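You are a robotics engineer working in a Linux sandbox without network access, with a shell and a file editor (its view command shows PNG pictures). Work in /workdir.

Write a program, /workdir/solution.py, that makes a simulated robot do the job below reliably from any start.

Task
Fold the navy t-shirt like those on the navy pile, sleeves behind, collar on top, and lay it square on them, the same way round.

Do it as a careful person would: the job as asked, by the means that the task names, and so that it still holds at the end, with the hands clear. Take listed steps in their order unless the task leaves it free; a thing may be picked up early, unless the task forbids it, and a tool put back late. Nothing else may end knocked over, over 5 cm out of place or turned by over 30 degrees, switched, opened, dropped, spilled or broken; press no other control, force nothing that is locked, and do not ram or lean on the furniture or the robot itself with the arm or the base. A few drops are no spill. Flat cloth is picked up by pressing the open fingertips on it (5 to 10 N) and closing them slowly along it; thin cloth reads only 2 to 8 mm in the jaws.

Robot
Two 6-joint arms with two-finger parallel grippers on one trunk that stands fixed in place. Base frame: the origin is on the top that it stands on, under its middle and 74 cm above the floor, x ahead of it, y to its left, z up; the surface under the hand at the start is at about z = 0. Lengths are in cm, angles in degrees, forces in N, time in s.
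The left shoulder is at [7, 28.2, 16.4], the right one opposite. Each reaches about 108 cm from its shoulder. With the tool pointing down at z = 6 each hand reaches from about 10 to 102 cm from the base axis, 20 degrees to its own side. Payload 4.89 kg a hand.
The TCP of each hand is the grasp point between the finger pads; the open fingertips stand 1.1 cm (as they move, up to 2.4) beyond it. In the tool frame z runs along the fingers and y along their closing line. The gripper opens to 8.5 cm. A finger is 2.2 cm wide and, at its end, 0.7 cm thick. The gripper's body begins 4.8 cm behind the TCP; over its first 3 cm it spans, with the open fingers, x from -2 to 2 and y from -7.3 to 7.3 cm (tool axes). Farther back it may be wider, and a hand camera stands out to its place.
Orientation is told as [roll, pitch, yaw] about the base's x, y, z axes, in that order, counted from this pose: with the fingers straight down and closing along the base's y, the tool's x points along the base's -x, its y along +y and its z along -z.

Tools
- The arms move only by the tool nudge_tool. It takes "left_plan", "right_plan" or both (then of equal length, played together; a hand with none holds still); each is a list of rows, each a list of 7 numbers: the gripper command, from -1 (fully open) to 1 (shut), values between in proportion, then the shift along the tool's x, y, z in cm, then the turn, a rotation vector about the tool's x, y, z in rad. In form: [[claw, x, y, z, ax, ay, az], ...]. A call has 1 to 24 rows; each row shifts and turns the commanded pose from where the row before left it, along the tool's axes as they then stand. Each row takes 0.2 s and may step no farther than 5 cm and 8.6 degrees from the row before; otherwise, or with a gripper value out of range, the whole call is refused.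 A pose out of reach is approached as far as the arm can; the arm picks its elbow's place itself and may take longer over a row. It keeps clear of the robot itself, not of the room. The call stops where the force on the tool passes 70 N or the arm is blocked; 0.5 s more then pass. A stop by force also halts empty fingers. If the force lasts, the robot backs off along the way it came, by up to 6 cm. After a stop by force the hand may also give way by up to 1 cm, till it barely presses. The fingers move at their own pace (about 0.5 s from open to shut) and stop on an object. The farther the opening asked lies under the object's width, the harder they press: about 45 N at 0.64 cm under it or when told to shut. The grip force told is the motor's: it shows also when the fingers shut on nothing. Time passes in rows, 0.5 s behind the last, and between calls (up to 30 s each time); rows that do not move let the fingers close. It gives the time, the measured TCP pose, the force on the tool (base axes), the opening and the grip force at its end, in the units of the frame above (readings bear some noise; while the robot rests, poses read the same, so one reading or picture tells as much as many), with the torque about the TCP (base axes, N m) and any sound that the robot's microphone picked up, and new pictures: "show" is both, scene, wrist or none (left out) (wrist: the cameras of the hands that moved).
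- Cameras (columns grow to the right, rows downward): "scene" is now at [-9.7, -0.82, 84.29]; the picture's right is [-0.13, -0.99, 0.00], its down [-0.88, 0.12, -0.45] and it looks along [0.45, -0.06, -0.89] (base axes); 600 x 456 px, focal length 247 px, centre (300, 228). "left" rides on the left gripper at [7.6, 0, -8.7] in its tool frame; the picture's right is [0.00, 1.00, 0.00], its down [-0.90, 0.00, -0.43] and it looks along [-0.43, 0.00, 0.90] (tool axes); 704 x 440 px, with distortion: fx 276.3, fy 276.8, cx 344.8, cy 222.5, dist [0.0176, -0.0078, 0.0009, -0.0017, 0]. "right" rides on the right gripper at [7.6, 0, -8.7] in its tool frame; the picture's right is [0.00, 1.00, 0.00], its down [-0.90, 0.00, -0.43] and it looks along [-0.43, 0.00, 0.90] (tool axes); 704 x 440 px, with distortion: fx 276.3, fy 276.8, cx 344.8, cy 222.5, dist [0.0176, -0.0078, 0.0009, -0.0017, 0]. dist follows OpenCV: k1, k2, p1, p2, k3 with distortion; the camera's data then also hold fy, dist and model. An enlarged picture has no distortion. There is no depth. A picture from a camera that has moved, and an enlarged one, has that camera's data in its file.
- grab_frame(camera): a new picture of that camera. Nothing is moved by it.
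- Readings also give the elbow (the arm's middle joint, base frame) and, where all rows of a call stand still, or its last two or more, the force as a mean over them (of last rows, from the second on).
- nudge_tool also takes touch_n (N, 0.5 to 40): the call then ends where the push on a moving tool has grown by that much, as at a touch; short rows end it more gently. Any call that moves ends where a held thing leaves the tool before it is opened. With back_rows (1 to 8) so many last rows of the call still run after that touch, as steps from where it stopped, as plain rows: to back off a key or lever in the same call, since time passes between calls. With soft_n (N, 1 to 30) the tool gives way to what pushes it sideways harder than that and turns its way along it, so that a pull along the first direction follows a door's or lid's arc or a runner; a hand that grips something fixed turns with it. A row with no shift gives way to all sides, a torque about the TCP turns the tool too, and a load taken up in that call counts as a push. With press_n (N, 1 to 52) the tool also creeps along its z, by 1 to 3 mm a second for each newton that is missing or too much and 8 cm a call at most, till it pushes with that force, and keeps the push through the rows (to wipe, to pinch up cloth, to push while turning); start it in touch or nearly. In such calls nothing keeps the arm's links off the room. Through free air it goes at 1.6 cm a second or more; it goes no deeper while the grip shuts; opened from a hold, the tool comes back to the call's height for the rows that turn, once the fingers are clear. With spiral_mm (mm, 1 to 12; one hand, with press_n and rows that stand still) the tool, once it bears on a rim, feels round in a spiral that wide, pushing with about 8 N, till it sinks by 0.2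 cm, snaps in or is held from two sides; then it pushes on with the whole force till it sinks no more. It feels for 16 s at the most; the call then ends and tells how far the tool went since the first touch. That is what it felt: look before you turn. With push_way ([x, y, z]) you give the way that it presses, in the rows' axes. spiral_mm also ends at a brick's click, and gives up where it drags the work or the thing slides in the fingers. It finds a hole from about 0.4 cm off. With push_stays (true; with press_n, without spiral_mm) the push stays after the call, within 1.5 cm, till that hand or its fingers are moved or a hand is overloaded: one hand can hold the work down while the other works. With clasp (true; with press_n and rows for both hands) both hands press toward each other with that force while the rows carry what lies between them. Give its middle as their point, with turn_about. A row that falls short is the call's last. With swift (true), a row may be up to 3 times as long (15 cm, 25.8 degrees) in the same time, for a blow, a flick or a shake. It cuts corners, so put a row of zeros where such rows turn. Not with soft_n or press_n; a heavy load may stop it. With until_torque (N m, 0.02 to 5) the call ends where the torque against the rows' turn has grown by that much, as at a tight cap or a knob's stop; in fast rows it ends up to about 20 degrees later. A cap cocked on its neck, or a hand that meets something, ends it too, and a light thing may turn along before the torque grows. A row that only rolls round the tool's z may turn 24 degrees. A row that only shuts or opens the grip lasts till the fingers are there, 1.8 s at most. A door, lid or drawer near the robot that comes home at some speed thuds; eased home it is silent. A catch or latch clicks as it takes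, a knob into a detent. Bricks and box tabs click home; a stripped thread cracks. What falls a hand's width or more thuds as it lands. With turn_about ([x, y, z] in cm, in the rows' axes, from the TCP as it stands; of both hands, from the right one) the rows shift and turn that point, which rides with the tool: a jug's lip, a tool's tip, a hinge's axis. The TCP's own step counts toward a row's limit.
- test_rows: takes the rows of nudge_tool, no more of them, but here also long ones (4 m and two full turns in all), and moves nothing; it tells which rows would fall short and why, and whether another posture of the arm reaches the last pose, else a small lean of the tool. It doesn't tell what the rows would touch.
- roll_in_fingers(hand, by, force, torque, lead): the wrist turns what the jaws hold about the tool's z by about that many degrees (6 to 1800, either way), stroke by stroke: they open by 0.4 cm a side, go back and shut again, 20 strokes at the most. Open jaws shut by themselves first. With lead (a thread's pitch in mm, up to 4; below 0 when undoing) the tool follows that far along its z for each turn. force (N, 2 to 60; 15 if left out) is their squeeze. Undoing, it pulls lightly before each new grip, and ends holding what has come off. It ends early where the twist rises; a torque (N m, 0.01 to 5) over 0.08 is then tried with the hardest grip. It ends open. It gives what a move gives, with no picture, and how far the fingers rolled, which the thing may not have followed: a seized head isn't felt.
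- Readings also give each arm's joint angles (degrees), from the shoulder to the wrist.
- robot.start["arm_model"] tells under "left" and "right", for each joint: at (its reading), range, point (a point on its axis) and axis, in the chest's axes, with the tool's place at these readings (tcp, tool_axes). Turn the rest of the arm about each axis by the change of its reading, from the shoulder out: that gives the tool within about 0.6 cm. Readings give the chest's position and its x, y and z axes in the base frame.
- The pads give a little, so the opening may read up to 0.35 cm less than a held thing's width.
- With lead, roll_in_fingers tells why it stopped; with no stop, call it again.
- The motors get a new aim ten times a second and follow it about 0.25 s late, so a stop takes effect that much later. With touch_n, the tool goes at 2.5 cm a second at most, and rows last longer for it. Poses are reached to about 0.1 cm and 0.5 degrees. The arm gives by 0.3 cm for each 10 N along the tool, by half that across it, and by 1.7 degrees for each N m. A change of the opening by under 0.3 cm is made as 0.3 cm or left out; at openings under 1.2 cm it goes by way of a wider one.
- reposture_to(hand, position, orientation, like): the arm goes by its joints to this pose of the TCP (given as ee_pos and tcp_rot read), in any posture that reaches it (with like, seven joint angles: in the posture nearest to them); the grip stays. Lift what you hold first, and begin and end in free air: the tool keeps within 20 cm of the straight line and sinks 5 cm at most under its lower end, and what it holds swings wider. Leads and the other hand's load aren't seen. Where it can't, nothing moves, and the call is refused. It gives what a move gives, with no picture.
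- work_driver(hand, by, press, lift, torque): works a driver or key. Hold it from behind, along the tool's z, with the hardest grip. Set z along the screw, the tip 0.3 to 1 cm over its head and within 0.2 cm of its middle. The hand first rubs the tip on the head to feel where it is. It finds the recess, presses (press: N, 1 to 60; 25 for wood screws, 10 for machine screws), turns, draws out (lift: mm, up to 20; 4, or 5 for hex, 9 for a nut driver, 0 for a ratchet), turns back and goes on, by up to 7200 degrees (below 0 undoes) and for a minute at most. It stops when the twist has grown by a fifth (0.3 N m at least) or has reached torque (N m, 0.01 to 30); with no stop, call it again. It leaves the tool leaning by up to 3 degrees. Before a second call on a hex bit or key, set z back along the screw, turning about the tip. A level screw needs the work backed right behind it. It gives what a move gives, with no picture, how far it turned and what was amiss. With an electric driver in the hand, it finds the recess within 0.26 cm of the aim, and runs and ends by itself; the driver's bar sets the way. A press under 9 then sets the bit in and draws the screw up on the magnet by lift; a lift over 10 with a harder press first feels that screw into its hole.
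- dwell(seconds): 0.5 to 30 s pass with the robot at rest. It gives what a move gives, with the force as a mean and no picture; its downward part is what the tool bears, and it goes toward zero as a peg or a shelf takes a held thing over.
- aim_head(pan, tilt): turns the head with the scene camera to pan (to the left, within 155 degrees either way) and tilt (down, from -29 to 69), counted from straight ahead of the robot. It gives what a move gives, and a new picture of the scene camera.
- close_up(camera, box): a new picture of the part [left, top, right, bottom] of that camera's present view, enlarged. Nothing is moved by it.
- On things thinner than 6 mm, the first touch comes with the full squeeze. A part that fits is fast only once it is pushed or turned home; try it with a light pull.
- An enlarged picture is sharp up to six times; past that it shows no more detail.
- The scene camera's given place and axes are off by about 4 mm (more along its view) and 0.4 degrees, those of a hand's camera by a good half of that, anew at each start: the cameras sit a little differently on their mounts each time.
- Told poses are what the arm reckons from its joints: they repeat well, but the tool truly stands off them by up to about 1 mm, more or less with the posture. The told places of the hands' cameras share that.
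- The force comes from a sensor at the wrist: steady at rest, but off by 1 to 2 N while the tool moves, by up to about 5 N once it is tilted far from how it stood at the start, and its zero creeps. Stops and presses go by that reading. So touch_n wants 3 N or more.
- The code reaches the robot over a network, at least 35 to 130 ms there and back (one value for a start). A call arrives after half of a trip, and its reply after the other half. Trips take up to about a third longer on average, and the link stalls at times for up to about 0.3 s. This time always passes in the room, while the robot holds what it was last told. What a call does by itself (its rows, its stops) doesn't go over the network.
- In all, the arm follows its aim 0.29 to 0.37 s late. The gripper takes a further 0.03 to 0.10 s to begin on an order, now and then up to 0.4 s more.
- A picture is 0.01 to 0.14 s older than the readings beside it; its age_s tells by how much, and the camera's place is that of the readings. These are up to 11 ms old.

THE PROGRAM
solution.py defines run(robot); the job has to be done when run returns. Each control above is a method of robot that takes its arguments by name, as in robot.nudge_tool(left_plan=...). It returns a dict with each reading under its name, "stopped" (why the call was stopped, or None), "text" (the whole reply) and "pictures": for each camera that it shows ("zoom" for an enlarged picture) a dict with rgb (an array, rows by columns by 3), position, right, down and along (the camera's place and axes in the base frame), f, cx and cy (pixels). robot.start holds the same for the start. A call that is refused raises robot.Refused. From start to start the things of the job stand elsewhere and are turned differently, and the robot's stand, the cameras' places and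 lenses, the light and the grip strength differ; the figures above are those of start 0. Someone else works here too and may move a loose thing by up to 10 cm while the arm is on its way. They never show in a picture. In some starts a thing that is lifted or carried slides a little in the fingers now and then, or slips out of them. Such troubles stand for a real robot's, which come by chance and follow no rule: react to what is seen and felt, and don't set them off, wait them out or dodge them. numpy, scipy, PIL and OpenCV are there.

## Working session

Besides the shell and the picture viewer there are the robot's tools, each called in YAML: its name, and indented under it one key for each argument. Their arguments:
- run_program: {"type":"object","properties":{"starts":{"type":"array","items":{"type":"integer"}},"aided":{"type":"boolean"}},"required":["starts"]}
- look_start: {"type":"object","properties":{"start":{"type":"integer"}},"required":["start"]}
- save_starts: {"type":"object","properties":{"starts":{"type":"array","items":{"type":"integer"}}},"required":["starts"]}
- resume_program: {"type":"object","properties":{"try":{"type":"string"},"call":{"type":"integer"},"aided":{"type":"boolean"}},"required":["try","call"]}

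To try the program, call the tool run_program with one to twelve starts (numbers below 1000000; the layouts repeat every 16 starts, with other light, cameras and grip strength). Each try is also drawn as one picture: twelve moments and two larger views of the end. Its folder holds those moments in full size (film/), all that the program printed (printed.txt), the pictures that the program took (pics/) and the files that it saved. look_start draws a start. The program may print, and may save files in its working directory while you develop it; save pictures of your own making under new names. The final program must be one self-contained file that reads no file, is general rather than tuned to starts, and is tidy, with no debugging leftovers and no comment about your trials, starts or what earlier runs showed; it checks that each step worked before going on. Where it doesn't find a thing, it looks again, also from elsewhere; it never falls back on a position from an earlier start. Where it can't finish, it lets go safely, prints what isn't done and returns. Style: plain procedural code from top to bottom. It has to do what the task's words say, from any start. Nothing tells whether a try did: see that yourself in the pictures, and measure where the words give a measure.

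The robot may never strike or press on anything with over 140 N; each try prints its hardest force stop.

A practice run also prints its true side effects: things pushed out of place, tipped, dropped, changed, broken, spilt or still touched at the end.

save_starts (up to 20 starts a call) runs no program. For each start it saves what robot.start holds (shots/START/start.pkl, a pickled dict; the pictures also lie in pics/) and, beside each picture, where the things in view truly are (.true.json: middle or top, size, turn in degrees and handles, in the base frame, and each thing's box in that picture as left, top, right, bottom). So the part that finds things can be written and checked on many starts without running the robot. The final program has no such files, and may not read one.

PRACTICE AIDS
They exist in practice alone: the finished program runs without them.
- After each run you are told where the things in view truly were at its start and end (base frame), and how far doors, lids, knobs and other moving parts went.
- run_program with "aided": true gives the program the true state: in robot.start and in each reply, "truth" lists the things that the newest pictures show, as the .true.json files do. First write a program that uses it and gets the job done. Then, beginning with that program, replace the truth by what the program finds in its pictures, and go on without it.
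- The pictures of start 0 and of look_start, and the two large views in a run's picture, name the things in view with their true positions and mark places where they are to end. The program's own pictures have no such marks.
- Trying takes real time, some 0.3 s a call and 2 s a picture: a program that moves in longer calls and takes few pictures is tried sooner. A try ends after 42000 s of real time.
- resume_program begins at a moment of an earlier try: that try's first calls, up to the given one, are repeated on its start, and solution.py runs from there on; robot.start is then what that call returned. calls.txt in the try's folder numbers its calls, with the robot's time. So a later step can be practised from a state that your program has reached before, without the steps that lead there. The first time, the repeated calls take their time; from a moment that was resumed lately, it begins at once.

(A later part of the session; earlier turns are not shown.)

run_program:
  starts: [0,2,7,10,13,16,18,23,26,29,32,34]
  aided: true

```text
start 0: the program ran to its end; ended at 25 s after 12 calls; force stops 0; side effects: none; picture: runs/006_start0/film.png
truly, at the start (base frame, cm): navy t-shirt middle [38.1, 2.0, 0.2], its own corners (two of the hem, then the upper outer ends) [[15.0, -14.7, 0.2], [15.0, 18.6, 0.2], [49.6, 27.2, 0.3], [49.6, -23.2, 0.3]], the middle of its top edge [58.4, 2.0, 0.2], 100% lying open; mailing bags pack middle [62.5, 45.0, 1.8], turned -90.0 degrees; folded red t-shirt middle [36.5, 40.8, 3.1], turned -89.0 degrees; folded navy t-shirt middle [32.2, -34.9, 5.2], turned -105.0 degrees; folded red t-shirt middle [36.9, 40.1, 1.0], turned -91.0 degrees; tissue paper pack middle [62.5, -41.0, 1.8], turned -90.0 degrees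; folded navy t-shirt middle [32.0, -35.4, 3.1], turned -103.0 degrees; folded navy t-shirt middle [32.4, -35.9, 1.0], turned -106.0 degrees
truly, at the end (base frame, cm): navy t-shirt middle [37.7, 2.1, 0.7], its own corners (two of the hem, then the upper outer ends) [[15.2, -5.6, 0.7], [15.6, 6.7, 1.2], [48.5, -2.0, 1.6], [49.0, 7.6, 1.4]], the middle of its top edge [57.9, 2.5, 0.2], 56% lying open; folded red t-shirt middle [36.5, 40.8, 3.1], turned -89.0 degrees; folded red t-shirt middle [36.9, 40.1, 1.0], turned -91.0 degrees; folded navy t-shirt middle [32.2, -34.9, 5.2], turned -105.0 degrees; folded navy t-shirt middle [32.0, -35.4, 3.1], turned -103.0 degrees; folded navy t-shirt middle [32.4, -35.9, 1.0], turned -106.0 degrees; tissue paper pack middle [62.5, -41.0, 1.8], turned -90.0 degrees
56.0, 141.9, 90.2, 38.7]
     right [48.39, 25.85, 2.66] [0.0, -0.2, 0.0] F [-0.7, 2.5, 4.6] w 0.16 45.0 q [48.4, 51.2, 0.0, 63.2, 114.6, 90.1, 48.4]
   TRUE [37.9, 2.6, 0.2] [[14.9, -14.1, 0.2], [15.3, 17.2, 0.1], [49.6, 26.1, 0.1], [49.7, -22.5, 0.2]] [58.1, 2.9, 0.2] top 1.1 1.0
[over] t=9.7 real=274 stop=None
     left [16.25, 6.54, 3.44] [0.2, 0.3, 0.1] F [0.6, 1.2, 0.7] w 0.07 45.3 q [52.5, 1.0, 0.0, 141.7, 142.4, 89.9, 52.6]
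     right [48.44, -2.62, 3.4] [0.1, 0.3, 0.0] F [-0.8, 1.7, 0.1] w 0.16 45.5 q [29.4, 25.3, 0.0, 108.7, 133.8, 89.8, 29.4]
   TRUE [37.8, -0.6, 0.4] [[14.9, -14.2, 0.2], [15.3, 7.1, 0.9], [49.6, -2.3, 0.8], [49.7, -22.4, 0.2]] [58.0, 3.0, 0.2] top 2.2 0.8
[away] t=13.4 real=352 stop=None
     left [24.02, 2.93, 11.96] [0.1, 0.0, 0.1] F [-0.3, 0.0, -0.3] w 8.51 0.1 q [47.1, -1.4, 0.0, 126.8, 125.4, 90.0, 47.2]
     right [55.78, 0.01, 13.92] [-0.1, 0.3, 0.0] F [-0.4, 0.2, -0.2] w 8.51 0.1 q [28.3, 25.6, 0.0, 89.4, 114.6, 89.9, 28.3]
   TRUE [37.8, -0.5, 0.4] [[14.9, -14.2, 0.2], [15.6, 7.0, 1.1], [49.1, -2.6, 1.1], [49.7, -22.4, 0.2]] [58.0, 3.0, 0.2] top 2.1 0.8
   TRUE [37.8, -0.5, 0.4] [[14.9, -14.2, 0.2], [15.6, 7.0, 1.1], [49.1, -2.6, 1.1], [49.7, -22.4, 0.2]] [58.0, 3.0, 0.2] top 2.1 0.8
every row is in reach
[pinch] t=18.0 real=460 stop=None
     left [16.15, -12.27, 2.64] [-0.1, 0.1, 0.1] F [0.4, -1.2, 4.8] w 0.0 36.4 q [65.3, 23.2, 0.0, 113.7, 137.0, 89.9, 65.4]
     right [48.57, -20.94, 2.65] [-0.1, -0.4, 0.0] F [0.4, -1.9, 6.7] w 0.16 45.0 q [10.0, 15.0, 0.0, 126.5, 141.8, 90.2, 10.0]
   TRUE [37.8, -0.8, 0.4] [[14.8, -13.6, 0.5], [15.6, 6.7, 1.2], [48.8, -3.1, 1.1], [49.8, -21.2, 0.1]] [57.9, 2.5, 0.2] top 2.1 0.8
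[over] t=21.0 real=551 stop=None
     left [16.26, -0.94, 3.38] [0.0, 0.1, 0.1] F [0.3, 0.3, 0.4] w 0.0 36.0 q [58.9, 10.3, 0.0, 131.1, 141.3, 89.9, 59.0]
     right [48.35, 7.79, 3.69] [0.0, 0.3, 0.0] F [0.1, 0.2, 0.1] w 0.16 44.8 q [37.7, 33.0, 0.0, 94.9, 127.7, 89.8, 37.7]
   TRUE [37.7, 2.3, 0.7] [[15.2, -5.6, 0.7], [15.6, 6.7, 1.2], [48.4, -1.5, 1.7], [49.6, 7.6, 1.1]] [57.9, 2.5, 0.2] top 3.0 0.55
[away] t=24.9 real=610 stop=None
     left [23.92, 3.93, 11.98] [0.0, 0.1, 0.0] F [-0.5, 0.0, -0.7] w 8.51 0.0 q [46.2, -2.8, 0.0, 128.1, 125.2, 89.9, 46.2]
     right [55.85, 1.0, 14.01] [0.2, 0.2, 0.0] F [-0.4, 0.9, -0.9] w 8.49 0.1 q [28.9, 26.3, 0.0, 88.3, 114.5, 89.7, 28.9]
   TRUE [37.7, 2.1, 0.7] [[15.2, -5.6, 0.7], [15.6, 6.7, 1.2], [48.5, -2.0, 1.6], [49.0, 7.6, 1.4]] [57.9, 2.5, 0.2] top 2.8 0.56

start 2: the program ran to its end; ended at 25 s after 12 calls; force stops 0; side effects: none; picture: runs/006_start2/film.png
truly, at the start (base frame, cm): navy t-shirt middle [38.1, 2.0, 0.2], its own corners (two of the hem, then the upper outer ends) [[15.0, -14.7, 0.2], [15.0, 18.6, 0.2], [49.6, 27.2, 0.3], [49.6, -23.2, 0.3]], the middle of its top edge [58.4, 2.0, 0.2], 100% lying open; mailing bags pack middle [62.5, 45.0, 1.8], turned -90.0 degrees; folded red t-shirt middle [36.5, 40.8, 3.1], turned -89.0 degrees; folded red t-shirt middle [36.9, 40.1, 1.0], turned -91.0 degrees; tissue paper pack middle [62.5, -41.0, 1.8], turned -90.0 degrees; folded navy t-shirt middle [34.6, -39.6, 5.2], turned -102.0 degrees; folded navy t-shirt middle [34.4, -40.2, 3.1], turned -101.0 degrees; folded navy t-shirt middle [34.8, -40.7, 1.0], turned -103.0 degrees
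truly, at the end (base frame, cm): navy t-shirt middle [37.9, 2.2, 0.7], its own corners (two of the hem, then the upper outer ends) [[15.1, -3.4, 1.4], [15.4, 11.0, 0.7], [49.0, -2.1, 1.4], [49.2, 6.9, 1.1]], the middle of its top edge [58.1, 2.0, 0.2], 55% lying open; folded red t-shirt middle [36.5, 40.8, 3.1], turned -89.0 degrees; folded red t-shirt middle [36.9, 40.1, 1.0], turned -91.0 degrees; tissue paper pack middle [62.5, -41.0, 1.8], turned -90.0 degrees; folded navy t-shirt middle [34.6, -39.6, 5.2], turned -102.0 degrees; folded navy t-shirt middle [34.4, -40.2, 3.1], turned -101.0 degrees
.7, 89.9, 37.6]
     right [48.43, 26.34, 2.61] [0.1, -0.2, -0.1] F [0.1, 1.5, 4.7] w 0.16 38.0 q [48.6, 51.8, 0.0, 62.1, 114.0, 90.1, 48.7]
   TRUE [38.1, 2.6, 0.2] [[14.9, -14.0, 0.2], [15.0, 18.1, 0.5], [49.7, 26.5, 0.1], [49.6, -22.6, 0.2]] [58.3, 2.6, 0.2] top 1.0 1.0
[over] t=9.4 real=388 stop=None
     left [16.2, 6.05, 3.07] [0.3, -0.1, 0.0] F [-0.1, -0.1, -0.1] w 0.0 31.3 q [53.3, 2.3, 0.0, 141.3, 143.4, 90.3, 53.3]
     right [48.41, -3.06, 3.29] [-0.2, 0.2, 0.0] F [0.1, 0.7, 0.5] w 0.16 37.4 q [29.2, 25.1, 0.0, 109.1, 133.9, 90.1, 29.2]
   TRUE [38.2, -0.5, 0.4] [[14.9, -14.0, 0.2], [15.8, 11.7, 0.8], [49.7, -3.1, 0.6], [49.6, -22.6, 0.2]] [58.2, 2.2, 0.2] top 2.5 0.8
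[away] t=13.1 real=461 stop=None
     left [23.99, 3.04, 11.97] [0.0, 0.1, 0.0] F [-0.3, -0.3, 0.3] w 8.52 0.1 q [47.0, -1.6, 0.0, 126.9, 125.3, 90.0, 47.0]
     right [55.71, 0.13, 14.0] [-0.4, 0.2, 0.0] F [0.1, 0.4, -0.2] w 8.52 0.0 q [28.5, 25.6, 0.0, 89.2, 114.4, 90.2, 28.5]
   TRUE [38.2, -0.4, 0.4] [[14.9, -14.0, 0.2], [15.8, 11.7, 0.7], [49.6, -2.9, 0.6], [49.6, -22.6, 0.2]] [58.3, 2.3, 0.2] top 2.5 0.8
   TRUE [38.2, -0.4, 0.4] [[14.9, -14.0, 0.2], [15.8, 11.7, 0.7], [49.6, -2.9, 0.6], [49.6, -22.6, 0.2]] [58.3, 2.3, 0.2] top 2.5 0.8
every row is in reach
[pinch] t=17.8 real=559 stop=None
     left [16.21, -12.64, 2.52] [-0.1, -0.2, 0.0] F [-1.1, -2.3, 7.5] w 0.0 30.5 q [65.5, 23.7, 0.0, 113.1, 137.0, 90.1, 65.6]
     right [48.59, -21.81, 2.6] [0.1, -0.4, 0.1] F [0.0, -1.8, 6.6] w 0.16 37.4 q [8.8, 14.6, 0.0, 127.2, 142.2, 90.0, 8.8]
   TRUE [38.0, -0.8, 0.4] [[14.9, -13.8, 0.1], [15.4, 11.0, 0.7], [49.2, -3.2, 0.7], [49.6, -22.1, 0.1]] [58.2, 2.0, 0.2] top 2.5 0.8
[over] t=20.8 real=640 stop=None
     left [16.17, -1.98, 3.18] [0.1, -0.2, 0.0] F [-0.1, -0.4, 0.4] w 0.0 30.6 q [59.8, 11.7, 0.0, 129.7, 141.4, 90.2, 59.8]
     right [48.27, 7.21, 3.56] [0.1, 0.1, 0.1] F [-0.3, -0.8, 0.6] w 0.16 38.2 q [37.4, 32.5, 0.0, 96.2, 128.7, 89.9, 37.3]
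   TRUE [37.9, 2.3, 0.7] [[14.9, -3.3, 1.0], [15.4, 11.0, 0.7], [49.0, -1.6, 1.7], [49.3, 6.9, 1.0]] [58.1, 2.0, 0.2] top 3.1 0.54
[away] t=24.8 real=683 stop=None
     left [23.85, 3.25, 11.98] [0.0, 0.0, 0.0] F [-0.4, -0.2, 0.2] w 8.52 0.1 q [46.9, -2.0, 0.0, 127.3, 125.3, 90.0, 47.0]
     right [55.7, 0.26, 13.95] [0.2, 0.1, 0.1] F [-0.3, 0.5, 0.0] w 8.52 0.1 q [28.4, 25.5, 0.0, 89.5, 115.0, 89.7, 28.3]
   TRUE [37.9, 2.2, 0.7] [[15.1, -3.4, 1.4], [15.4, 11.0, 0.7], [49.0, -2.1, 1.4], [49.2, 6.9, 1.1]] [58.1, 2.0, 0.2] top 3.1 0.55

start 7: the program crashed; ended at 19 s after 11 calls; force stops 0; side effects: none; picture: runs/006_start7/film.png
truly, at the start (base frame, cm): navy t-shirt middle [38.1, 2.0, 0.2], its own corners (two of the hem, then the upper outer ends) [[15.0, -14.7, 0.2], [15.0, 18.6, 0.2], [49.6, 27.2, 0.3], [49.6, -23.2, 0.3]], the middle of its top edge [58.4, 2.0, 0.2], 100% lying open; tissue paper pack middle [62.5, -41.0, 1.8], turned -90.0 degrees; folded navy t-shirt middle [37.2, -39.5, 5.2], turned -102.0 degrees; folded navy t-shirt middle [37.0, -40.1, 3.1], turned -101.0 degrees; folded navy t-shirt middle [37.4, -40.6, 1.0], turned -104.0 degrees; folded red t-shirt middle [36.5, 40.8, 3.1], turned -89.0 degrees; folded red t-shirt middle [36.9, 40.1, 1.0], turned -91.0 degrees; mailing bags pack middle [62.5, 45.0, 1.8], turned -90.0 degrees
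truly, at the end (base frame, cm): navy t-shirt middle [37.5, 1.5, 0.4], its own corners (two of the hem, then the upper outer ends) [[15.0, -13.6, 0.2], [14.8, 9.1, 2.0], [46.0, 25.8, 0.1], [49.0, -22.3, 0.2]], the middle of its top edge [57.7, 2.5, 0.2], 94% lying open; folded navy t-shirt middle [37.2, -39.5, 5.2], turned -102.0 degrees; folded navy t-shirt middle [37.0, -40.1, 3.1], turned -101.0 degrees; folded navy t-shirt middle [37.4, -40.6, 1.0], turned -104.0 degrees; tissue paper pack middle [62.5, -41.0, 1.8], turned -90.0 degrees
 [-0.3, 0.0, -0.1] F [-0.1, 0.4, 0.0] w 0.0 25.6 q [30.0, 25.8, 0.0, 108.1, 133.7, 90.3, 30.1]
   TRUE [37.6, 1.8, 0.4] [[14.9, -14.0, 0.2], [15.4, 8.2, 1.4], [46.0, 25.9, 0.1], [49.6, -22.5, 0.2]] [58.0, 2.9, 0.2] top 2.5 0.94
[away] t=13.3 real=350 stop=None
     left [23.95, 2.98, 11.98] [0.3, 0.0, 0.0] F [0.1, -0.8, -0.4] w 8.5 0.1 q [47.2, -1.4, 0.0, 126.8, 125.2, 90.2, 47.2]
     right [55.7, 0.02, 13.98] [0.1, 0.1, 0.3] F [0.1, -0.3, 0.2] w 8.5 0.1 q [28.3, 25.3, 0.0, 89.8, 115.0, 89.9, 28.0]
   TRUE [37.6, 1.8, 0.4] [[14.9, -14.1, 0.2], [14.8, 9.0, 2.0], [45.8, 25.9, 0.1], [49.6, -22.5, 0.2]] [58.0, 2.9, 0.2] top 2.5 0.94
   TRUE [37.6, 1.8, 0.4] [[14.9, -14.1, 0.2], [14.8, 9.0, 2.0], [45.8, 25.9, 0.1], [49.6, -22.5, 0.2]] [58.0, 2.9, 0.2] top 2.5 0.94
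every row is in reach
[pinch] t=17.9 real=453 stop=None
     left [16.22, -11.77, 2.63] [-0.2, -0.1, 0.0] F [-1.2, -1.8, 6.0] w 0.21 3.5 q [65.1, 22.7, 0.0, 114.6, 137.5, 90.0, 65.1]
     right [48.42, -20.6, 2.64] [0.1, -0.2, -0.2] F [0.0, -2.0, 5.4] w 0.1 0.4 q [10.3, 15.1, 0.0, 126.4, 141.7, 89.9, 10.5]
   TRUE [37.5, 1.5, 0.4] [[14.7, -13.0, 0.2], [14.8, 9.1, 2.0], [46.0, 25.8, 0.1], [49.4, -21.0, 0.1]] [57.7, 2.5, 0.2] top 2.6 0.94
[over] t=19.2 real=488 stop=stopped in row 4 (left hand): the held thing left the tool; the commanded pose is now the measured one
     left [16.12, -8.49, 5.26] [0.0, 0.0, 0.0] F [0.7, -0.6, -0.6] w 0.0 25.7 q [63.6, 16.4, 0.0, 118.6, 135.1, 90.0, 63.6]
     right [48.36, -12.26, 10.25] [-0.1, 0.3, 0.3] F [0.5, 0.0, -0.6] w 0.07 0.0 q [20.1, 11.8, 0.0, 115.0, 126.5, 90.0, 19.8]
   TRUE [37.5, 1.5, 0.4] [[15.0, -13.6, 0.2], [14.8, 9.1, 2.0], [46.0, 25.8, 0.1], [49.0, -22.3, 0.2]] [57.7, 2.5, 0.2] top 2.6 0.94
Traceback (most recent call last):
  File "solution.py", line 206, in run
    play({h: a[n:] for h, a in arcs.items()})
    ~~~~^^^^^^^^^^^^^^^^^^^^^^^^^^^^^^^^^^^^^
  File "solution.py", line 51, in play
    r = note(S["robot"].nudge_tool(**args, **kw))
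             ~~~~~~~~~~~~~~~~~~~~~^^^^^^^^^^^^^^
Refused: row 1 steps farther than a row can; nothing moved

start 10: the program ran to its end; ended at 24 s after 12 calls; force stops 0; side effects: none; picture: runs/006_start10/film.png
truly, at the start (base frame, cm): navy t-shirt middle [38.1, 2.0, 0.2], its own corners (two of the hem, then the upper outer ends) [[15.0, -14.7, 0.2], [15.0, 18.6, 0.2], [49.6, 27.2, 0.3], [49.6, -23.2, 0.3]], the middle of its top edge [58.4, 2.0, 0.2], 100% lying open; folded red t-shirt middle [36.5, 40.8, 3.1], turned -89.0 degrees; folded red t-shirt middle [36.9, 40.1, 1.0], turned -91.0 degrees; mailing bags pack middle [62.5, 45.0, 1.8], turned -90.0 degrees; tissue paper pack middle [62.5, -41.0, 1.8], turned -90.0 degrees; folded navy t-shirt middle [29.9, -35.4, 5.2], turned -69.0 degrees; folded navy t-shirt middle [29.8, -35.7, 3.1], turned -68.0 degrees; folded navy t-shirt middle [30.6, -35.8, 1.0], turned -70.0 degrees
truly, at the end (base frame, cm): navy t-shirt middle [38.0, 2.0, 0.6], its own corners (two of the hem, then the upper outer ends) [[15.5, -2.1, 1.1], [15.4, 5.0, 1.8], [49.1, -3.6, 1.1], [49.6, 8.0, 1.2]], the middle of its top edge [58.1, 2.2, 0.2], 54% lying open; folded red t-shirt middle [36.5, 40.8, 3.1], turned -89.0 degrees; folded red t-shirt middle [36.9, 40.1, 1.0], turned -91.0 degrees; folded navy t-shirt middle [29.9, -35.4, 5.2], turned -69.0 degrees; folded navy t-shirt middle [29.8, -35.7, 3.1], turned -68.0 degrees; folded navy t-shirt middle [30.6, -35.8, 1.0], turned -70.0 degrees; tissue paper pack middle [62.5, -41.0, 1.8], turned -90.0 degrees
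54.8, 142.8, 89.8, 40.2]
     right [48.35, 24.84, 2.65] [0.1, -0.2, 0.0] F [0.0, 1.8, 6.0] w 0.27 8.6 q [47.9, 50.0, 0.0, 65.5, 115.7, 90.1, 47.9]
   TRUE [38.2, 2.5, 0.2] [[15.1, -14.1, 0.2], [15.4, 15.7, 0.3], [49.6, 24.9, 0.6], [49.7, -22.5, 0.2]] [58.4, 2.8, 0.2] top 1.5 1.0
[over] t=8.9 real=272 stop=None
     left [16.21, 7.56, 3.17] [0.4, 0.1, 0.1] F [0.2, 0.5, 2.0] w 0.35 10.2 q [51.7, 0.2, 0.0, 143.2, 143.1, 90.1, 51.7]
     right [48.4, -1.59, 3.1] [0.0, 0.3, 0.0] F [-0.4, 0.8, 1.7] w 0.32 8.8 q [30.3, 26.3, 0.0, 107.5, 133.5, 89.9, 30.3]
   TRUE [38.1, -0.7, 0.4] [[15.1, -14.2, 0.2], [15.3, 7.6, 0.9], [49.6, -1.5, 1.0], [49.8, -22.5, 0.2]] [58.3, 2.8, 0.2] top 2.1 0.78
[away] t=12.7 real=372 stop=None
     left [24.06, 3.06, 12.0] [-0.3, 0.0, 0.0] F [-0.6, -0.2, -0.1] w 8.53 0.0 q [46.9, -1.7, 0.0, 127.1, 125.6, 89.8, 46.9]
     right [55.74, 0.1, 13.98] [-0.2, 0.3, 0.0] F [0.0, -0.1, 0.3] w 8.53 0.1 q [28.4, 25.6, 0.0, 89.3, 114.5, 90.0, 28.4]
   TRUE [38.1, -0.7, 0.4] [[15.1, -14.2, 0.2], [15.5, 4.6, 1.7], [49.7, -3.3, 0.8], [49.8, -22.5, 0.2]] [58.3, 2.8, 0.2] top 2.0 0.79
   TRUE [38.1, -0.7, 0.4] [[15.1, -14.2, 0.2], [15.5, 4.6, 1.7], [49.7, -3.3, 0.8], [49.8, -22.5, 0.2]] [58.3, 2.8, 0.2] top 2.0 0.79
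every row is in reach
[pinch] t=17.3 real=474 stop=None
     left [16.4, -11.25, 2.55] [0.1, 0.0, 0.0] F [-0.1, -1.5, 5.5] w 0.24 8.1 q [64.7, 22.4, 0.0, 115.2, 137.4, 90.1, 64.6]
     right [48.67, -20.14, 2.64] [-0.1, -0.3, -0.1] F [0.3, -2.4, 7.2] w 0.24 8.0 q [11.0, 15.5, 0.0, 125.7, 141.5, 90.1, 11.0]
   TRUE [38.0, -1.1, 0.4] [[15.3, -11.3, 0.2], [15.4, 4.6, 1.7], [49.4, -3.9, 0.9], [49.8, -20.2, 0.5]] [58.2, 2.1, 0.2] top 2.0 0.75
[over] t=20.2 real=569 stop=None
     left [16.39, -2.32, 3.21] [0.3, 0.1, 0.0] F [-0.1, -0.6, 0.7] w 0.24 7.4 q [59.7, 12.2, 0.0, 128.9, 140.8, 90.1, 59.7]
     right [48.45, 6.49, 3.43] [0.0, 0.3, 0.0] F [0.3, -0.8, 1.3] w 0.24 7.7 q [36.7, 32.2, 0.0, 96.8, 128.8, 89.8, 36.8]
   TRUE [38.0, 2.1, 0.7] [[15.3, -2.4, 0.8], [15.4, 5.0, 1.8], [49.0, -3.4, 1.3], [49.5, 6.5, 1.3]] [58.1, 2.2, 0.2] top 2.8 0.53
[away] t=24.0 real=627 stop=None
     left [24.11, 3.82, 12.03] [0.2, 0.2, 0.0] F [-0.6, -0.4, 0.3] w 8.53 0.0 q [46.1, -2.5, 0.0, 127.7, 124.9, 90.0, 46.1]
     right [55.96, 0.81, 14.07] [-0.1, 0.0, 0.0] F [0.0, 0.4, 0.1] w 8.53 0.1 q [28.9, 26.2, 0.0, 88.3, 114.4, 90.1, 28.9]
   TRUE [38.0, 2.0, 0.6] [[15.5, -2.1, 1.1], [15.4, 5.0, 1.8], [49.1, -3.6, 1.1], [49.6, 8.0, 1.2]] [58.1, 2.2, 0.2] top 2.2 0.54

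start 13: the program ran to its end; ended at 25 s after 12 calls; force stops 0; side effects: none; picture: runs/006_start13/film.png
truly, at the start (base frame, cm): navy t-shirt middle [38.1, 2.0, 0.2], its own corners (two of the hem, then the upper outer ends) [[15.0, -14.7, 0.2], [15.0, 18.6, 0.2], [49.6, 27.2, 0.3], [49.6, -23.2, 0.3]], the middle of its top edge [58.4, 2.0, 0.2], 100% lying open; tissue paper pack middle [62.5, -41.0, 1.8], turned -90.0 degrees; mailing bags pack middle [62.5, 45.0, 1.8], turned -90.0 degrees; folded navy t-shirt middle [32.7, -40.5, 5.2], turned -113.0 degrees; folded red t-shirt middle [36.5, 40.8, 3.1], turned -89.0 degrees; folded red t-shirt middle [36.9, 40.1, 1.0], turned -91.0 degrees; folded navy t-shirt middle [32.4, -40.3, 3.1], turned -112.0 degrees; folded navy t-shirt middle [32.7, -40.8, 1.0], turned -115.0 degrees
truly, at the end (base frame, cm): navy t-shirt middle [37.5, 2.7, 0.7], its own corners (two of the hem, then the upper outer ends) [[16.8, -0.6, 1.9], [15.1, 4.1, 1.3], [49.3, -1.5, 0.5], [49.3, 9.6, 1.4]], the middle of its top edge [57.4, 2.6, 0.2], 53% lying open; folded red t-shirt middle [36.5, 40.8, 3.1], turned -89.0 degrees; folded red t-shirt middle [36.9, 40.1, 1.0], turned -91.0 degrees; tissue paper pack middle [62.5, -41.0, 1.8], turned -90.0 degrees
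42.4, 90.0, 82.9]
     right [48.49, 25.33, 2.64] [0.2, -0.3, -0.1] F [0.7, 1.6, 5.8] w 0.2 25.7 q [48.1, 50.6, 0.0, 64.5, 115.4, 90.1, 48.2]
   TRUE [38.0, 2.7, 0.2] [[15.1, -14.2, 0.2], [17.1, 16.5, 0.6], [49.6, 25.4, 0.2], [49.6, -22.4, 0.2]] [58.2, 2.9, 0.2] top 1.6 1.0
[over] t=9.3 real=266 stop=None
     left [17.12, 6.75, 3.18] [0.0, 0.0, -44.9] F [0.1, 0.5, 0.5] w 0.27 27.4 q [51.2, 1.5, 0.0, 141.9, 143.4, 90.0, 6.3]
     right [48.41, -2.11, 3.12] [-0.1, 0.2, -0.1] F [0.0, 0.6, 0.5] w 0.2 25.4 q [29.9, 25.9, 0.0, 108.2, 133.9, 90.0, 30.0]
   TRUE [37.8, -0.6, 0.4] [[15.1, -14.3, 0.2], [17.2, 6.7, 1.2], [49.5, -2.1, 0.7], [49.6, -22.4, 0.2]] [57.9, 3.0, 0.2] top 2.8 0.8
[away] t=13.6 real=361 stop=None
     left [24.06, 3.0, 11.98] [0.1, 0.2, -0.5] F [0.0, 0.0, -0.1] w 8.47 0.0 q [46.9, -1.4, 0.0, 126.8, 125.2, 89.9, 46.4]
     right [55.64, -0.02, 14.03] [0.0, -0.1, 0.2] F [0.0, -0.3, -0.5] w 8.53 0.1 q [28.3, 25.2, 0.0, 90.0, 115.3, 90.0, 28.1]
   TRUE [37.8, -0.6, 0.4] [[15.0, -14.3, 0.2], [15.2, 4.5, 1.3], [49.6, -2.6, 0.6], [49.6, -22.4, 0.2]] [57.9, 3.0, 0.2] top 2.6 0.8
   TRUE [37.8, -0.6, 0.4] [[15.0, -14.3, 0.2], [15.2, 4.5, 1.3], [49.6, -2.6, 0.6], [49.6, -22.4, 0.2]] [57.9, 3.0, 0.2] top 2.6 0.8
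every row is in reach
[pinch] t=18.1 real=471 stop=None
     left [17.17, -12.34, 2.6] [-0.2, -0.1, -44.8] F [-2.2, -1.2, 8.1] w 0.17 22.4 q [64.3, 23.5, 0.0, 113.3, 136.9, 89.9, 19.6]
     right [48.5, -20.45, 2.63] [0.0, -0.2, 0.2] F [0.4, -1.7, 4.5] w 0.2 28.9 q [10.6, 15.2, 0.0, 126.1, 141.5, 90.0, 10.4]
   TRUE [37.5, -1.3, 0.4] [[17.1, -12.4, 0.2], [15.0, 4.2, 1.3], [49.2, -3.5, 0.7], [49.6, -20.5, 0.1]] [57.5, 2.0, 0.2] top 2.5 0.76
[over] t=21.1 real=580 stop=None
     left [17.18, -0.91, 3.23] [-0.1, -0.3, 44.9] F [0.2, -0.3, 0.8] w 0.17 22.2 q [58.0, 10.8, 0.0, 130.8, 141.7, 90.3, 102.9]
     right [48.4, 7.32, 3.5] [0.2, 0.2, 0.1] F [0.4, -0.4, 0.3] w 0.2 29.5 q [37.3, 32.8, 0.0, 95.8, 128.5, 89.7, 37.2]
   TRUE [37.5, 2.2, 0.7] [[17.2, -0.8, 0.8], [15.0, 4.2, 1.3], [49.2, -3.0, 0.7], [49.4, 7.3, 1.0]] [57.4, 2.3, 0.2] top 3.2 0.52
[away] t=25.3 real=638 stop=None
     left [24.06, 3.94, 11.99] [-0.2, 0.3, 0.0] F [0.2, 0.1, -0.3] w 8.53 0.1 q [45.8, -2.8, 0.0, 128.1, 125.1, 89.6, 45.8]
     right [55.64, 1.0, 14.01] [0.0, 0.1, -0.2] F [0.2, -0.4, 0.1] w 8.53 0.1 q [29.1, 26.1, 0.0, 88.5, 114.5, 90.0, 29.3]
   TRUE [37.5, 2.7, 0.7] [[16.8, -0.6, 1.9], [15.1, 4.1, 1.3], [49.3, -1.5, 0.5], [49.3, 9.6, 1.4]] [57.4, 2.6, 0.2] top 3.4 0.53

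start 16: the program ran to its end; ended at 27 s after 12 calls; force stops 0; side effects: none; picture: runs/006_start16/film.png
truly, at the start (base frame, cm): navy t-shirt middle [38.1, 2.0, 0.2], its own corners (two of the hem, then the upper outer ends) [[15.0, -14.7, 0.2], [15.0, 18.6, 0.2], [49.6, 27.2, 0.3], [49.6, -23.2, 0.3]], the middle of its top edge [58.4, 2.0, 0.2], 100% lying open; mailing bags pack middle [62.5, 45.0, 1.8], turned -90.0 degrees; tissue paper pack middle [62.5, -41.0, 1.8], turned -90.0 degrees; folded red t-shirt middle [36.5, 40.8, 3.1], turned -89.0 degrees; folded navy t-shirt middle [32.2, -34.9, 5.2], turned -105.0 degrees; folded red t-shirt middle [36.9, 40.1, 1.0], turned -91.0 degrees; folded navy t-shirt middle [32.0, -35.4, 3.1], turned -103.0 degrees
truly, at the end (base frame, cm): navy t-shirt middle [37.6, 2.1, 0.7], its own corners (two of the hem, then the upper outer ends) [[15.4, -4.9, 0.8], [15.5, 4.8, 1.7], [48.8, -3.5, 1.1], [49.2, 8.0, 1.4]], the middle of its top edge [57.7, 2.3, 0.2], 55% lying open; folded red t-shirt middle [36.5, 40.8, 3.1], turned -89.0 degrees; folded red t-shirt middle [36.9, 40.1, 1.0], turned -91.0 degrees; folded navy t-shirt middle [32.2, -34.9, 5.2], turned -105.0 degrees; folded navy t-shirt middle [32.0, -35.4, 3.1], turned -103.0 degrees; folded navy t-shirt middle [32.4, -35.9, 1.0], turned -106.0 degrees; tissue paper pack middle [62.5, -41.0, 1.8], turned -90.0 degrees
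 89.9, 82.3]
     right [48.37, 26.39, 2.65] [0.2, -0.2, 0.0] F [-0.3, 2.1, 5.1] w 0.15 25.1 q [48.6, 51.7, 0.0, 62.2, 114.3, 90.0, 48.6]
   TRUE [37.9, 2.7, 0.2] [[14.9, -14.1, 0.2], [16.6, 17.1, 0.4], [49.7, 26.7, 0.1], [49.5, -22.4, 0.2]] [58.1, 2.9, 0.2] top 1.2 1.0
[over] t=10.1 real=281 stop=None
     left [16.53, 6.18, 3.44] [0.0, 0.2, -44.8] F [0.0, -0.2, 0.1] w 0.2 24.6 q [52.6, 1.6, 0.0, 141.1, 142.6, 90.0, 7.8]
     right [48.44, -3.11, 3.47] [-0.2, 0.3, 0.0] F [-0.3, 0.2, 0.6] w 0.15 25.0 q [29.1, 24.9, 0.0, 109.0, 133.5, 90.0, 29.1]
   TRUE [37.8, -0.7, 0.5] [[14.9, -14.2, 0.2], [16.7, 6.0, 1.2], [49.6, -2.8, 0.8], [49.5, -22.4, 0.2]] [57.9, 3.0, 0.2] top 2.7 0.8
[away] t=14.4 real=372 stop=None
     left [23.99, 2.92, 12.03] [0.0, 0.0, 0.0] F [-1.1, 0.5, -0.4] w 8.48 0.1 q [47.1, -1.5, 0.0, 126.8, 125.3, 90.0, 47.1]
     right [55.73, 0.03, 14.01] [-0.2, 0.0, 0.0] F [-0.6, -0.4, -0.2] w 8.52 0.1 q [28.4, 25.4, 0.0, 89.6, 114.8, 90.2, 28.4]
   TRUE [37.8, -0.6, 0.4] [[14.9, -14.2, 0.2], [15.5, 4.9, 1.6], [49.3, -2.9, 1.0], [49.5, -22.4, 0.2]] [57.9, 3.0, 0.2] top 3.0 0.8
   TRUE [37.8, -0.6, 0.4] [[14.9, -14.2, 0.2], [15.5, 4.9, 1.6], [49.3, -2.9, 1.0], [49.5, -22.4, 0.2]] [57.9, 3.0, 0.2] top 3.0 0.8
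every row is in reach
[pinch] t=19.8 real=517 stop=None
     left [16.43, -12.66, 2.61] [0.2, -0.1, -45.0] F [-1.4, -1.3, 6.1] w 0.0 17.9 q [65.4, 23.7, 0.0, 112.9, 136.7, 90.2, 20.3]
     right [48.29, -21.49, 2.63] [-0.1, 0.1, 0.0] F [-0.7, -2.7, 5.5] w 0.15 25.5 q [9.3, 14.6, 0.0, 127.0, 141.4, 90.0, 9.3]
   TRUE [37.7, -1.0, 0.4] [[16.4, -12.9, 0.1], [15.4, 4.8, 1.7], [49.0, -3.6, 1.0], [49.6, -21.8, 0.1]] [57.8, 2.3, 0.2] top 3.0 0.79
[over] t=22.8 real=606 stop=None
     left [16.54, -0.5, 3.41] [-0.1, 0.3, 44.8] F [-0.4, 0.0, 0.6] w 0.0 17.2 q [58.1, 9.8, 0.0, 131.8, 141.7, 89.7, 102.9]
     right [48.23, 8.39, 3.83] [0.0, 0.1, 0.0] F [-1.1, -0.8, -0.3] w 0.15 25.1 q [38.2, 33.3, 0.0, 94.3, 127.5, 89.9, 38.2]
   TRUE [37.7, 2.2, 0.7] [[15.4, -4.8, 0.8], [15.4, 4.8, 1.7], [48.8, -3.4, 1.1], [49.5, 8.0, 1.2]] [57.7, 2.3, 0.2] top 3.5 0.55
[away] t=27.2 real=660 stop=None
     left [23.9, 4.06, 12.01] [-0.2, 0.2, 0.4] F [-0.6, 0.3, -0.1] w 8.52 0.0 q [46.0, -3.1, 0.0, 128.3, 125.2, 89.8, 46.4]
     right [55.59, 1.02, 13.93] [0.1, 0.0, 0.1] F [0.0, 0.1, -0.1] w 8.52 0.1 q [29.1, 26.0, 0.0, 88.8, 114.8, 89.9, 29.1]
   TRUE [37.6, 2.1, 0.7] [[15.4, -4.9, 0.8], [15.5, 4.8, 1.7], [48.8, -3.5, 1.1], [49.2, 8.0, 1.4]] [57.7, 2.3, 0.2] top 3.3 0.55

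start 18: the program ran to its end; ended at 14 s after 7 calls; force stops 0; side effects: none; picture: runs/006_start18/film.png
truly, at the start (base frame, cm): navy t-shirt middle [38.1, 2.0, 0.2], its own corners (two of the hem, then the upper outer ends) [[15.0, -14.7, 0.2], [15.0, 18.6, 0.2], [49.6, 27.2, 0.3], [49.6, -23.2, 0.3]], the middle of its top edge [58.4, 2.0, 0.2], 100% lying open; tissue paper pack middle [62.5, -41.0, 1.8], turned -90.0 degrees; mailing bags pack middle [62.5, 45.0, 1.8], turned -90.0 degrees; folded red t-shirt middle [36.5, 40.8, 3.1], turned -89.0 degrees; folded red t-shirt middle [36.9, 40.1, 1.0], turned -91.0 degrees; folded navy t-shirt middle [34.6, -39.6, 5.2], turned -102.0 degrees; folded navy t-shirt middle [34.4, -40.2, 3.1], turned -101.0 degrees; folded navy t-shirt middle [34.8, -40.7, 1.0], turned -103.0 degrees
truly, at the end (base frame, cm): navy t-shirt middle [37.9, -0.5, 0.4], its own corners (two of the hem, then the upper outer ends) [[14.9, -14.2, 0.2], [15.2, 6.8, 1.5], [49.0, -2.7, 1.1], [49.6, -22.5, 0.2]], the middle of its top edge [58.1, 2.8, 0.2], 80% lying open; folded red t-shirt middle [36.5, 40.8, 3.1], turned -89.0 degrees; folded red t-shirt middle [36.9, 40.1, 1.0], turned -91.0 degrees; tissue paper pack middle [62.5, -41.0, 1.8], turned -90.0 degrees; folded navy t-shirt middle [34.6, -39.6, 5.2], turned -102.0 degrees; folded navy t-shirt middle [34.4, -40.2, 3.1], turned -101.0 degrees
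18 {'hem': 'y', 'p': 2.0, 'w': 3.0, 'sp': None, 'tilt': 0, 'roll': 35, 'h': 1.6, 'slv': 'y', 'wo': 1.8}
   TRUE [38.1, 2.0, 0.2] [[15.0, -14.7, 0.2], [15.0, 18.6, 0.2], [49.6, 27.2, 0.3], [49.6, -23.2, 0.3]] [58.4, 2.0, 0.2] top 0.8 1.0
every row is in reach
[pinch] t=6.2 real=135 stop=None
     left [16.29, 16.6, 2.62] [0.0, -0.1, 0.1] F [0.9, 1.4, 5.4] w 0.13 24.6 q [38.8, -14.1, 0.0, 155.9, 141.9, 90.1, 38.8]
     right [48.46, 25.88, 2.57] [0.1, -0.1, 0.0] F [-0.2, 2.0, 5.2] w 0.16 24.6 q [48.3, 51.3, 0.0, 63.2, 114.6, 90.0, 48.4]
   TRUE [37.9, 2.5, 0.2] [[14.9, -14.1, 0.2], [15.3, 17.1, 0.1], [49.7, 26.2, 0.1], [49.6, -22.6, 0.2]] [58.1, 2.8, 0.2] top 1.0 1.0
[over] t=9.2 real=269 stop=None
     left [16.23, 5.25, 3.32] [34.9, -0.1, 0.1] F [-1.1, -1.4, 1.8] w 0.03 24.5 q [63.5, 19.2, 0.0, 116.5, 103.7, 104.8, 67.9]
     right [48.37, -4.02, 3.38] [35.0, 0.0, 0.1] F [2.1, 1.4, 0.9] w 0.16 25.1 q [13.7, 23.7, 0.0, 125.7, 158.8, 56.2, 16.5]
   TRUE [37.9, -0.5, 0.4] [[14.9, -14.2, 0.2], [15.3, 7.2, 1.3], [49.6, -2.3, 1.4], [49.6, -22.5, 0.2]] [58.1, 2.8, 0.2] top 2.7 0.8
[away] t=13.5 real=322 stop=None
     left [24.03, 3.0, 12.1] [0.3, -0.1, 0.0] F [-0.1, -0.6, 0.3] w 8.51 0.1 q [47.2, -1.5, 0.0, 126.6, 124.9, 90.3, 47.1]
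     right [55.74, 0.01, 13.96] [-0.1, 0.2, 0.1] F [-0.1, -0.7, 0.0] w 8.51 0.1 q [28.3, 25.5, 0.0, 89.5, 114.7, 90.0, 28.2]
   TRUE [37.9, -0.5, 0.4] [[14.9, -14.2, 0.2], [15.2, 6.8, 1.5], [49.0, -2.7, 1.1], [49.6, -22.5, 0.2]] [58.1, 2.8, 0.2] top 2.3 0.8
   TRUE [37.9, -0.5, 0.4] [[14.9, -14.2, 0.2], [15.2, 6.8, 1.5], [49.0, -2.7, 1.1], [49.6, -22.5, 0.2]] [58.1, 2.8, 0.2] top 2.3 0.8
left hand would fall short: row 10, 11 (row 10: the arm would meet the robot's body; short by 0.9 cm and 0.0 degrees; no clear posture reaches the last pose from here; it does with the tool turned by [-15.0, 0.0, 0.0] degrees about the base axes)

start 23: the program ran to its end; ended at 24 s after 12 calls; force stops 0; side effects: none; picture: runs/006_start23/film.png
truly, at the start (base frame, cm): navy t-shirt middle [38.1, 2.0, 0.2], its own corners (two of the hem, then the upper outer ends) [[15.0, -14.7, 0.2], [15.0, 18.6, 0.2], [49.6, 27.2, 0.3], [49.6, -23.2, 0.3]], the middle of its top edge [58.4, 2.0, 0.2], 100% lying open; mailing bags pack middle [62.5, 45.0, 1.8], turned -90.0 degrees; folded red t-shirt middle [36.5, 40.8, 3.1], turned -89.0 degrees; folded red t-shirt middle [36.9, 40.1, 1.0], turned -91.0 degrees; tissue paper pack middle [62.5, -41.0, 1.8], turned -90.0 degrees; folded navy t-shirt middle [37.2, -39.5, 5.2], turned -102.0 degrees; folded navy t-shirt middle [37.0, -40.1, 3.1], turned -101.0 degrees; folded navy t-shirt middle [37.4, -40.6, 1.0], turned -104.0 degrees
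truly, at the end (base frame, cm): navy t-shirt middle [37.8, 2.1, 0.7], its own corners (two of the hem, then the upper outer ends) [[15.4, -2.0, 1.1], [15.3, 6.9, 1.0], [48.8, -1.8, 1.4], [49.6, 6.9, 1.4]], the middle of its top edge [57.8, 1.9, 0.2], 55% lying open; folded red t-shirt middle [36.5, 40.8, 3.1], turned -89.0 degrees; folded red t-shirt middle [36.9, 40.1, 1.0], turned -91.0 degrees; tissue paper pack middle [62.5, -41.0, 1.8], turned -90.0 degrees
7, 79.0, 24.5]
     right [48.44, 25.83, 2.61] [0.0, -0.2, 0.0] F [-0.9, 1.9, 5.7] w 0.17 30.1 q [48.4, 51.3, 0.0, 63.1, 114.5, 90.2, 48.4]
   TRUE [38.1, 2.7, 0.2] [[15.0, -14.0, 0.2], [14.9, 16.8, 0.1], [49.7, 26.1, 0.1], [49.7, -22.4, 0.3]] [58.3, 2.9, 0.2] top 1.3 1.0
[over] t=9.1 real=264 stop=None
     left [15.81, 6.6, 3.32] [0.0, 12.9, -0.1] F [-1.1, 0.7, 2.3] w 0.17 30.8 q [46.4, 2.0, 0.0, 138.8, 131.7, 80.7, 45.6]
     right [48.37, -2.57, 3.13] [0.1, 0.1, 0.0] F [0.0, 0.6, 1.1] w 0.17 30.4 q [29.5, 25.5, 0.0, 108.9, 134.3, 89.8, 29.4]
   TRUE [38.1, -0.5, 0.4] [[15.0, -14.0, 0.2], [15.5, 6.9, 0.4], [49.6, -2.3, 0.6], [49.7, -22.4, 0.2]] [58.2, 2.7, 0.2] top 3.0 0.79
[away] t=12.8 real=337 stop=None
     left [23.91, 3.02, 11.97] [0.1, 0.2, 0.2] F [-0.8, 0.2, -0.8] w 8.5 0.2 q [47.1, -1.6, 0.0, 126.9, 125.1, 89.9, 47.3]
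     right [55.7, 0.11, 13.98] [-0.1, 0.2, 0.1] F [-0.2, -0.2, 0.0] w 8.5 0.0 q [28.4, 25.5, 0.0, 89.5, 114.8, 90.0, 28.3]
   TRUE [38.1, -0.4, 0.4] [[15.0, -14.0, 0.2], [15.6, 7.6, 1.0], [49.4, -2.4, 1.1], [49.7, -22.4, 0.2]] [58.2, 2.7, 0.2] top 2.8 0.79
   TRUE [38.1, -0.4, 0.4] [[15.0, -14.0, 0.2], [15.6, 7.6, 1.0], [49.4, -2.4, 1.1], [49.7, -22.4, 0.2]] [58.2, 2.7, 0.2] top 2.8 0.79
every row is in reach
[pinch] t=17.3 real=445 stop=None
     left [16.44, -12.13, 2.84] [-0.3, 24.4, 0.0] F [-1.3, -2.1, 7.1] w 0.21 30.9 q [55.8, 25.7, 0.0, 108.6, 120.3, 69.8, 53.4]
     right [48.58, -21.06, 2.62] [0.1, -0.2, 0.1] F [0.7, -1.6, 4.5] w 0.17 30.6 q [9.7, 15.0, 0.0, 126.5, 141.7, 89.9, 9.7]
   TRUE [37.9, -1.0, 0.4] [[15.6, -12.2, 0.2], [15.3, 6.9, 1.0], [49.0, -3.0, 1.2], [49.8, -21.4, 0.1]] [58.0, 2.0, 0.2] top 2.7 0.79
[over] t=20.3 real=539 stop=None
     left [15.91, -1.61, 3.26] [0.0, 12.6, 0.1] F [-0.7, -0.9, 0.7] w 0.21 30.7 q [53.9, 12.0, 0.0, 127.5, 131.9, 79.8, 53.4]
     right [48.57, 7.19, 3.3] [-0.1, 0.1, -0.4] F [0.1, -1.0, 1.2] w 0.17 31.0 q [37.3, 33.0, 0.0, 95.7, 128.5, 90.1, 37.7]
   TRUE [37.8, 2.2, 0.7] [[15.6, -1.7, 0.5], [15.3, 6.9, 1.0], [48.8, -1.4, 1.7], [49.8, 6.9, 0.8]] [57.8, 1.9, 0.2] top 3.3 0.55
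[away] t=24.2 real=598 stop=None
     left [24.07, 3.64, 11.98] [0.3, 0.3, 0.0] F [-0.7, -0.7, -0.4] w 8.47 0.0 q [46.3, -2.2, 0.0, 127.4, 124.8, 89.9, 46.4]
     right [55.91, 0.68, 14.01] [0.1, 0.1, 0.1] F [-0.1, 0.3, 0.1] w 8.47 0.0 q [28.7, 26.1, 0.0, 88.6, 114.7, 89.9, 28.6]
   TRUE [37.8, 2.1, 0.7] [[15.4, -2.0, 1.1], [15.3, 6.9, 1.0], [48.8, -1.8, 1.4], [49.6, 6.9, 1.4]] [57.8, 1.9, 0.2] top 2.7 0.55

start 26: the program ran to its end; ended at 25 s after 12 calls; force stops 0; side effects: none; picture: runs/006_start26/film.png
truly, at the start (base frame, cm): navy t-shirt middle [38.1, 2.0, 0.2], its own corners (two of the hem, then the upper outer ends) [[15.0, -14.7, 0.2], [15.0, 18.6, 0.2], [49.6, 27.2, 0.3], [49.6, -23.2, 0.3]], the middle of its top edge [58.4, 2.0, 0.2], 100% lying open; tissue paper pack middle [62.5, -41.0, 1.8], turned -90.0 degrees; folded red t-shirt middle [36.5, 40.8, 3.1], turned -89.0 degrees; folded navy t-shirt middle [29.9, -35.4, 5.2], turned -69.0 degrees; folded red t-shirt middle [36.9, 40.1, 1.0], turned -91.0 degrees; mailing bags pack middle [62.5, 45.0, 1.8], turned -90.0 degrees; folded navy t-shirt middle [29.8, -35.7, 3.1], turned -68.0 degrees; folded navy t-shirt middle [30.6, -35.8, 1.0], turned -70.0 degrees
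truly, at the end (base frame, cm): navy t-shirt middle [37.3, 2.7, 0.8], its own corners (two of the hem, then the upper outer ends) [[16.5, 3.1, 0.8], [15.0, 5.5, 1.6], [46.3, 2.1, 2.0], [48.9, 8.2, 1.5]], the middle of its top edge [57.3, 1.8, 0.2], 50% lying open; folded red t-shirt middle [36.5, 40.8, 3.1], turned -89.0 degrees; folded red t-shirt middle [36.9, 40.1, 1.0], turned -91.0 degrees; folded navy t-shirt middle [29.9, -35.4, 5.2], turned -69.0 degrees; folded navy t-shirt middle [29.8, -35.7, 3.1], turned -68.0 degrees; folded navy t-shirt middle [30.6, -35.8, 1.0], turned -70.0 degrees; tissue paper pack middle [62.5, -41.0, 1.8], turned -90.0 degrees
0, 92.1, -4.8]
     right [45.28, 23.42, 2.63] [0.2, -0.1, 31.8] F [-0.7, 1.4, 6.0] w 0.2 37.8 q [48.9, 46.3, 0.0, 72.6, 119.1, 89.9, 17.1]
   TRUE [37.8, 2.6, 0.2] [[14.7, -13.9, 0.2], [15.0, 18.8, 0.4], [48.4, 27.1, 0.9], [49.4, -22.5, 0.3]] [58.0, 2.8, 0.2] top 1.9 1.0
[over] t=9.2 real=287 stop=None
     left [15.8, 5.51, 3.26] [0.2, 0.0, 0.0] F [0.3, 0.3, 0.6] w 0.12 8.3 q [54.3, 2.5, 0.0, 140.6, 142.9, 90.1, 54.2]
     right [45.34, -0.24, 3.17] [-0.2, -0.3, -31.7] F [-0.4, -0.2, 0.3] w 0.2 38.1 q [33.4, 25.0, 0.0, 109.6, 134.6, 90.4, 65.0]
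   TRUE [37.8, -0.5, 0.5] [[14.7, -13.9, 0.2], [14.9, 6.3, 0.7], [47.3, 0.3, 4.2], [49.4, -22.5, 0.2]] [57.9, 2.8, 0.2] top 4.2 0.79
[away] t=13.0 real=378 stop=None
     left [24.0, 3.02, 12.01] [0.1, 0.1, -0.1] F [-0.1, 0.0, 0.2] w 8.53 0.0 q [47.0, -1.5, 0.0, 126.8, 125.1, 90.0, 46.9]
     right [55.76, 0.02, 13.92] [-0.2, 0.2, -0.2] F [0.2, -0.4, -0.2] w 8.53 0.1 q [28.3, 25.5, 0.0, 89.5, 114.8, 90.1, 28.5]
   TRUE [37.8, -0.5, 0.5] [[14.7, -13.9, 0.2], [15.1, 5.5, 1.2], [47.6, -1.9, 2.8], [49.4, -22.5, 0.2]] [58.0, 2.8, 0.2] top 3.1 0.8
   TRUE [37.8, -0.5, 0.5] [[14.7, -13.9, 0.2], [15.1, 5.5, 1.2], [47.6, -1.9, 2.8], [49.4, -22.5, 0.2]] [58.0, 2.8, 0.2] top 3.1 0.8
every row is in reach
[pinch] t=17.9 real=485 stop=None
     left [16.28, -12.38, 2.83] [0.0, 24.8, 45.0] F [-1.2, 0.9, 7.4] w 0.36 14.0 q [54.3, 21.7, 0.0, 122.6, 148.5, 65.6, 100.2]
     right [45.14, -18.65, 2.62] [0.5, -0.4, -31.5] F [-0.6, -1.9, 5.7] w 0.28 37.9 q [13.6, 12.9, 0.0, 129.7, 143.2, 89.9, 45.2]
   TRUE [37.5, -1.0, 0.5] [[14.8, -13.9, 1.1], [14.9, 4.6, 1.2], [47.1, -2.6, 2.8], [47.8, -22.0, 1.0]] [57.6, 2.0, 0.2] top 3.1 0.75
[over] t=20.8 real=603 stop=None
     left [15.59, -0.64, 3.11] [0.0, 0.2, 0.3] F [0.8, -1.0, 2.9] w 0.32 13.8 q [59.4, 10.2, 0.0, 131.9, 141.9, 89.8, 59.7]
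     right [45.18, 5.01, 3.41] [-0.3, 0.3, 31.4] F [0.0, -1.1, 1.8] w 0.28 37.9 q [37.6, 28.8, 0.0, 102.7, 131.2, 90.3, 6.3]
   TRUE [37.4, 2.6, 0.8] [[14.3, -0.7, 0.7], [15.0, 4.6, 1.2], [46.4, 2.3, 1.8], [49.4, 7.3, 2.4]] [57.3, 1.8, 0.2] top 3.3 0.5
[away] t=24.8 real=664 stop=None
     left [23.71, 3.73, 11.99] [-0.1, 0.1, -0.1] F [-0.2, 0.2, 0.0] w 8.53 0.0 q [46.5, -2.7, 0.0, 128.1, 125.3, 89.8, 46.4]
     right [55.62, 0.67, 13.93] [0.1, 0.3, 0.1] F [0.4, -0.2, 0.1] w 8.53 0.2 q [28.8, 25.9, 0.0, 89.0, 114.6, 89.7, 28.7]
   TRUE [37.3, 2.7, 0.8] [[16.5, 3.1, 0.8], [15.0, 5.5, 1.6], [46.3, 2.1, 2.0], [48.9, 8.2, 1.5]] [57.3, 1.8, 0.2] top 3.0 0.5

start 29: the program ran to its end; ended at 25 s after 12 calls; force stops 0; side effects: none; picture: runs/006_start29/film.png
truly, at the start (base frame, cm): navy t-shirt middle [38.1, 2.0, 0.2], its own corners (two of the hem, then the upper outer ends) [[15.0, -14.7, 0.2], [15.0, 18.6, 0.2], [49.6, 27.2, 0.3], [49.6, -23.2, 0.3]], the middle of its top edge [58.4, 2.0, 0.2], 100% lying open; mailing bags pack middle [62.5, 45.0, 1.8], turned -90.0 degrees; tissue paper pack middle [62.5, -41.0, 1.8], turned -90.0 degrees; folded red t-shirt middle [36.5, 40.8, 3.1], turned -89.0 degrees; folded red t-shirt middle [36.9, 40.1, 1.0], turned -91.0 degrees; folded navy t-shirt middle [32.7, -40.5, 5.2], turned -113.0 degrees
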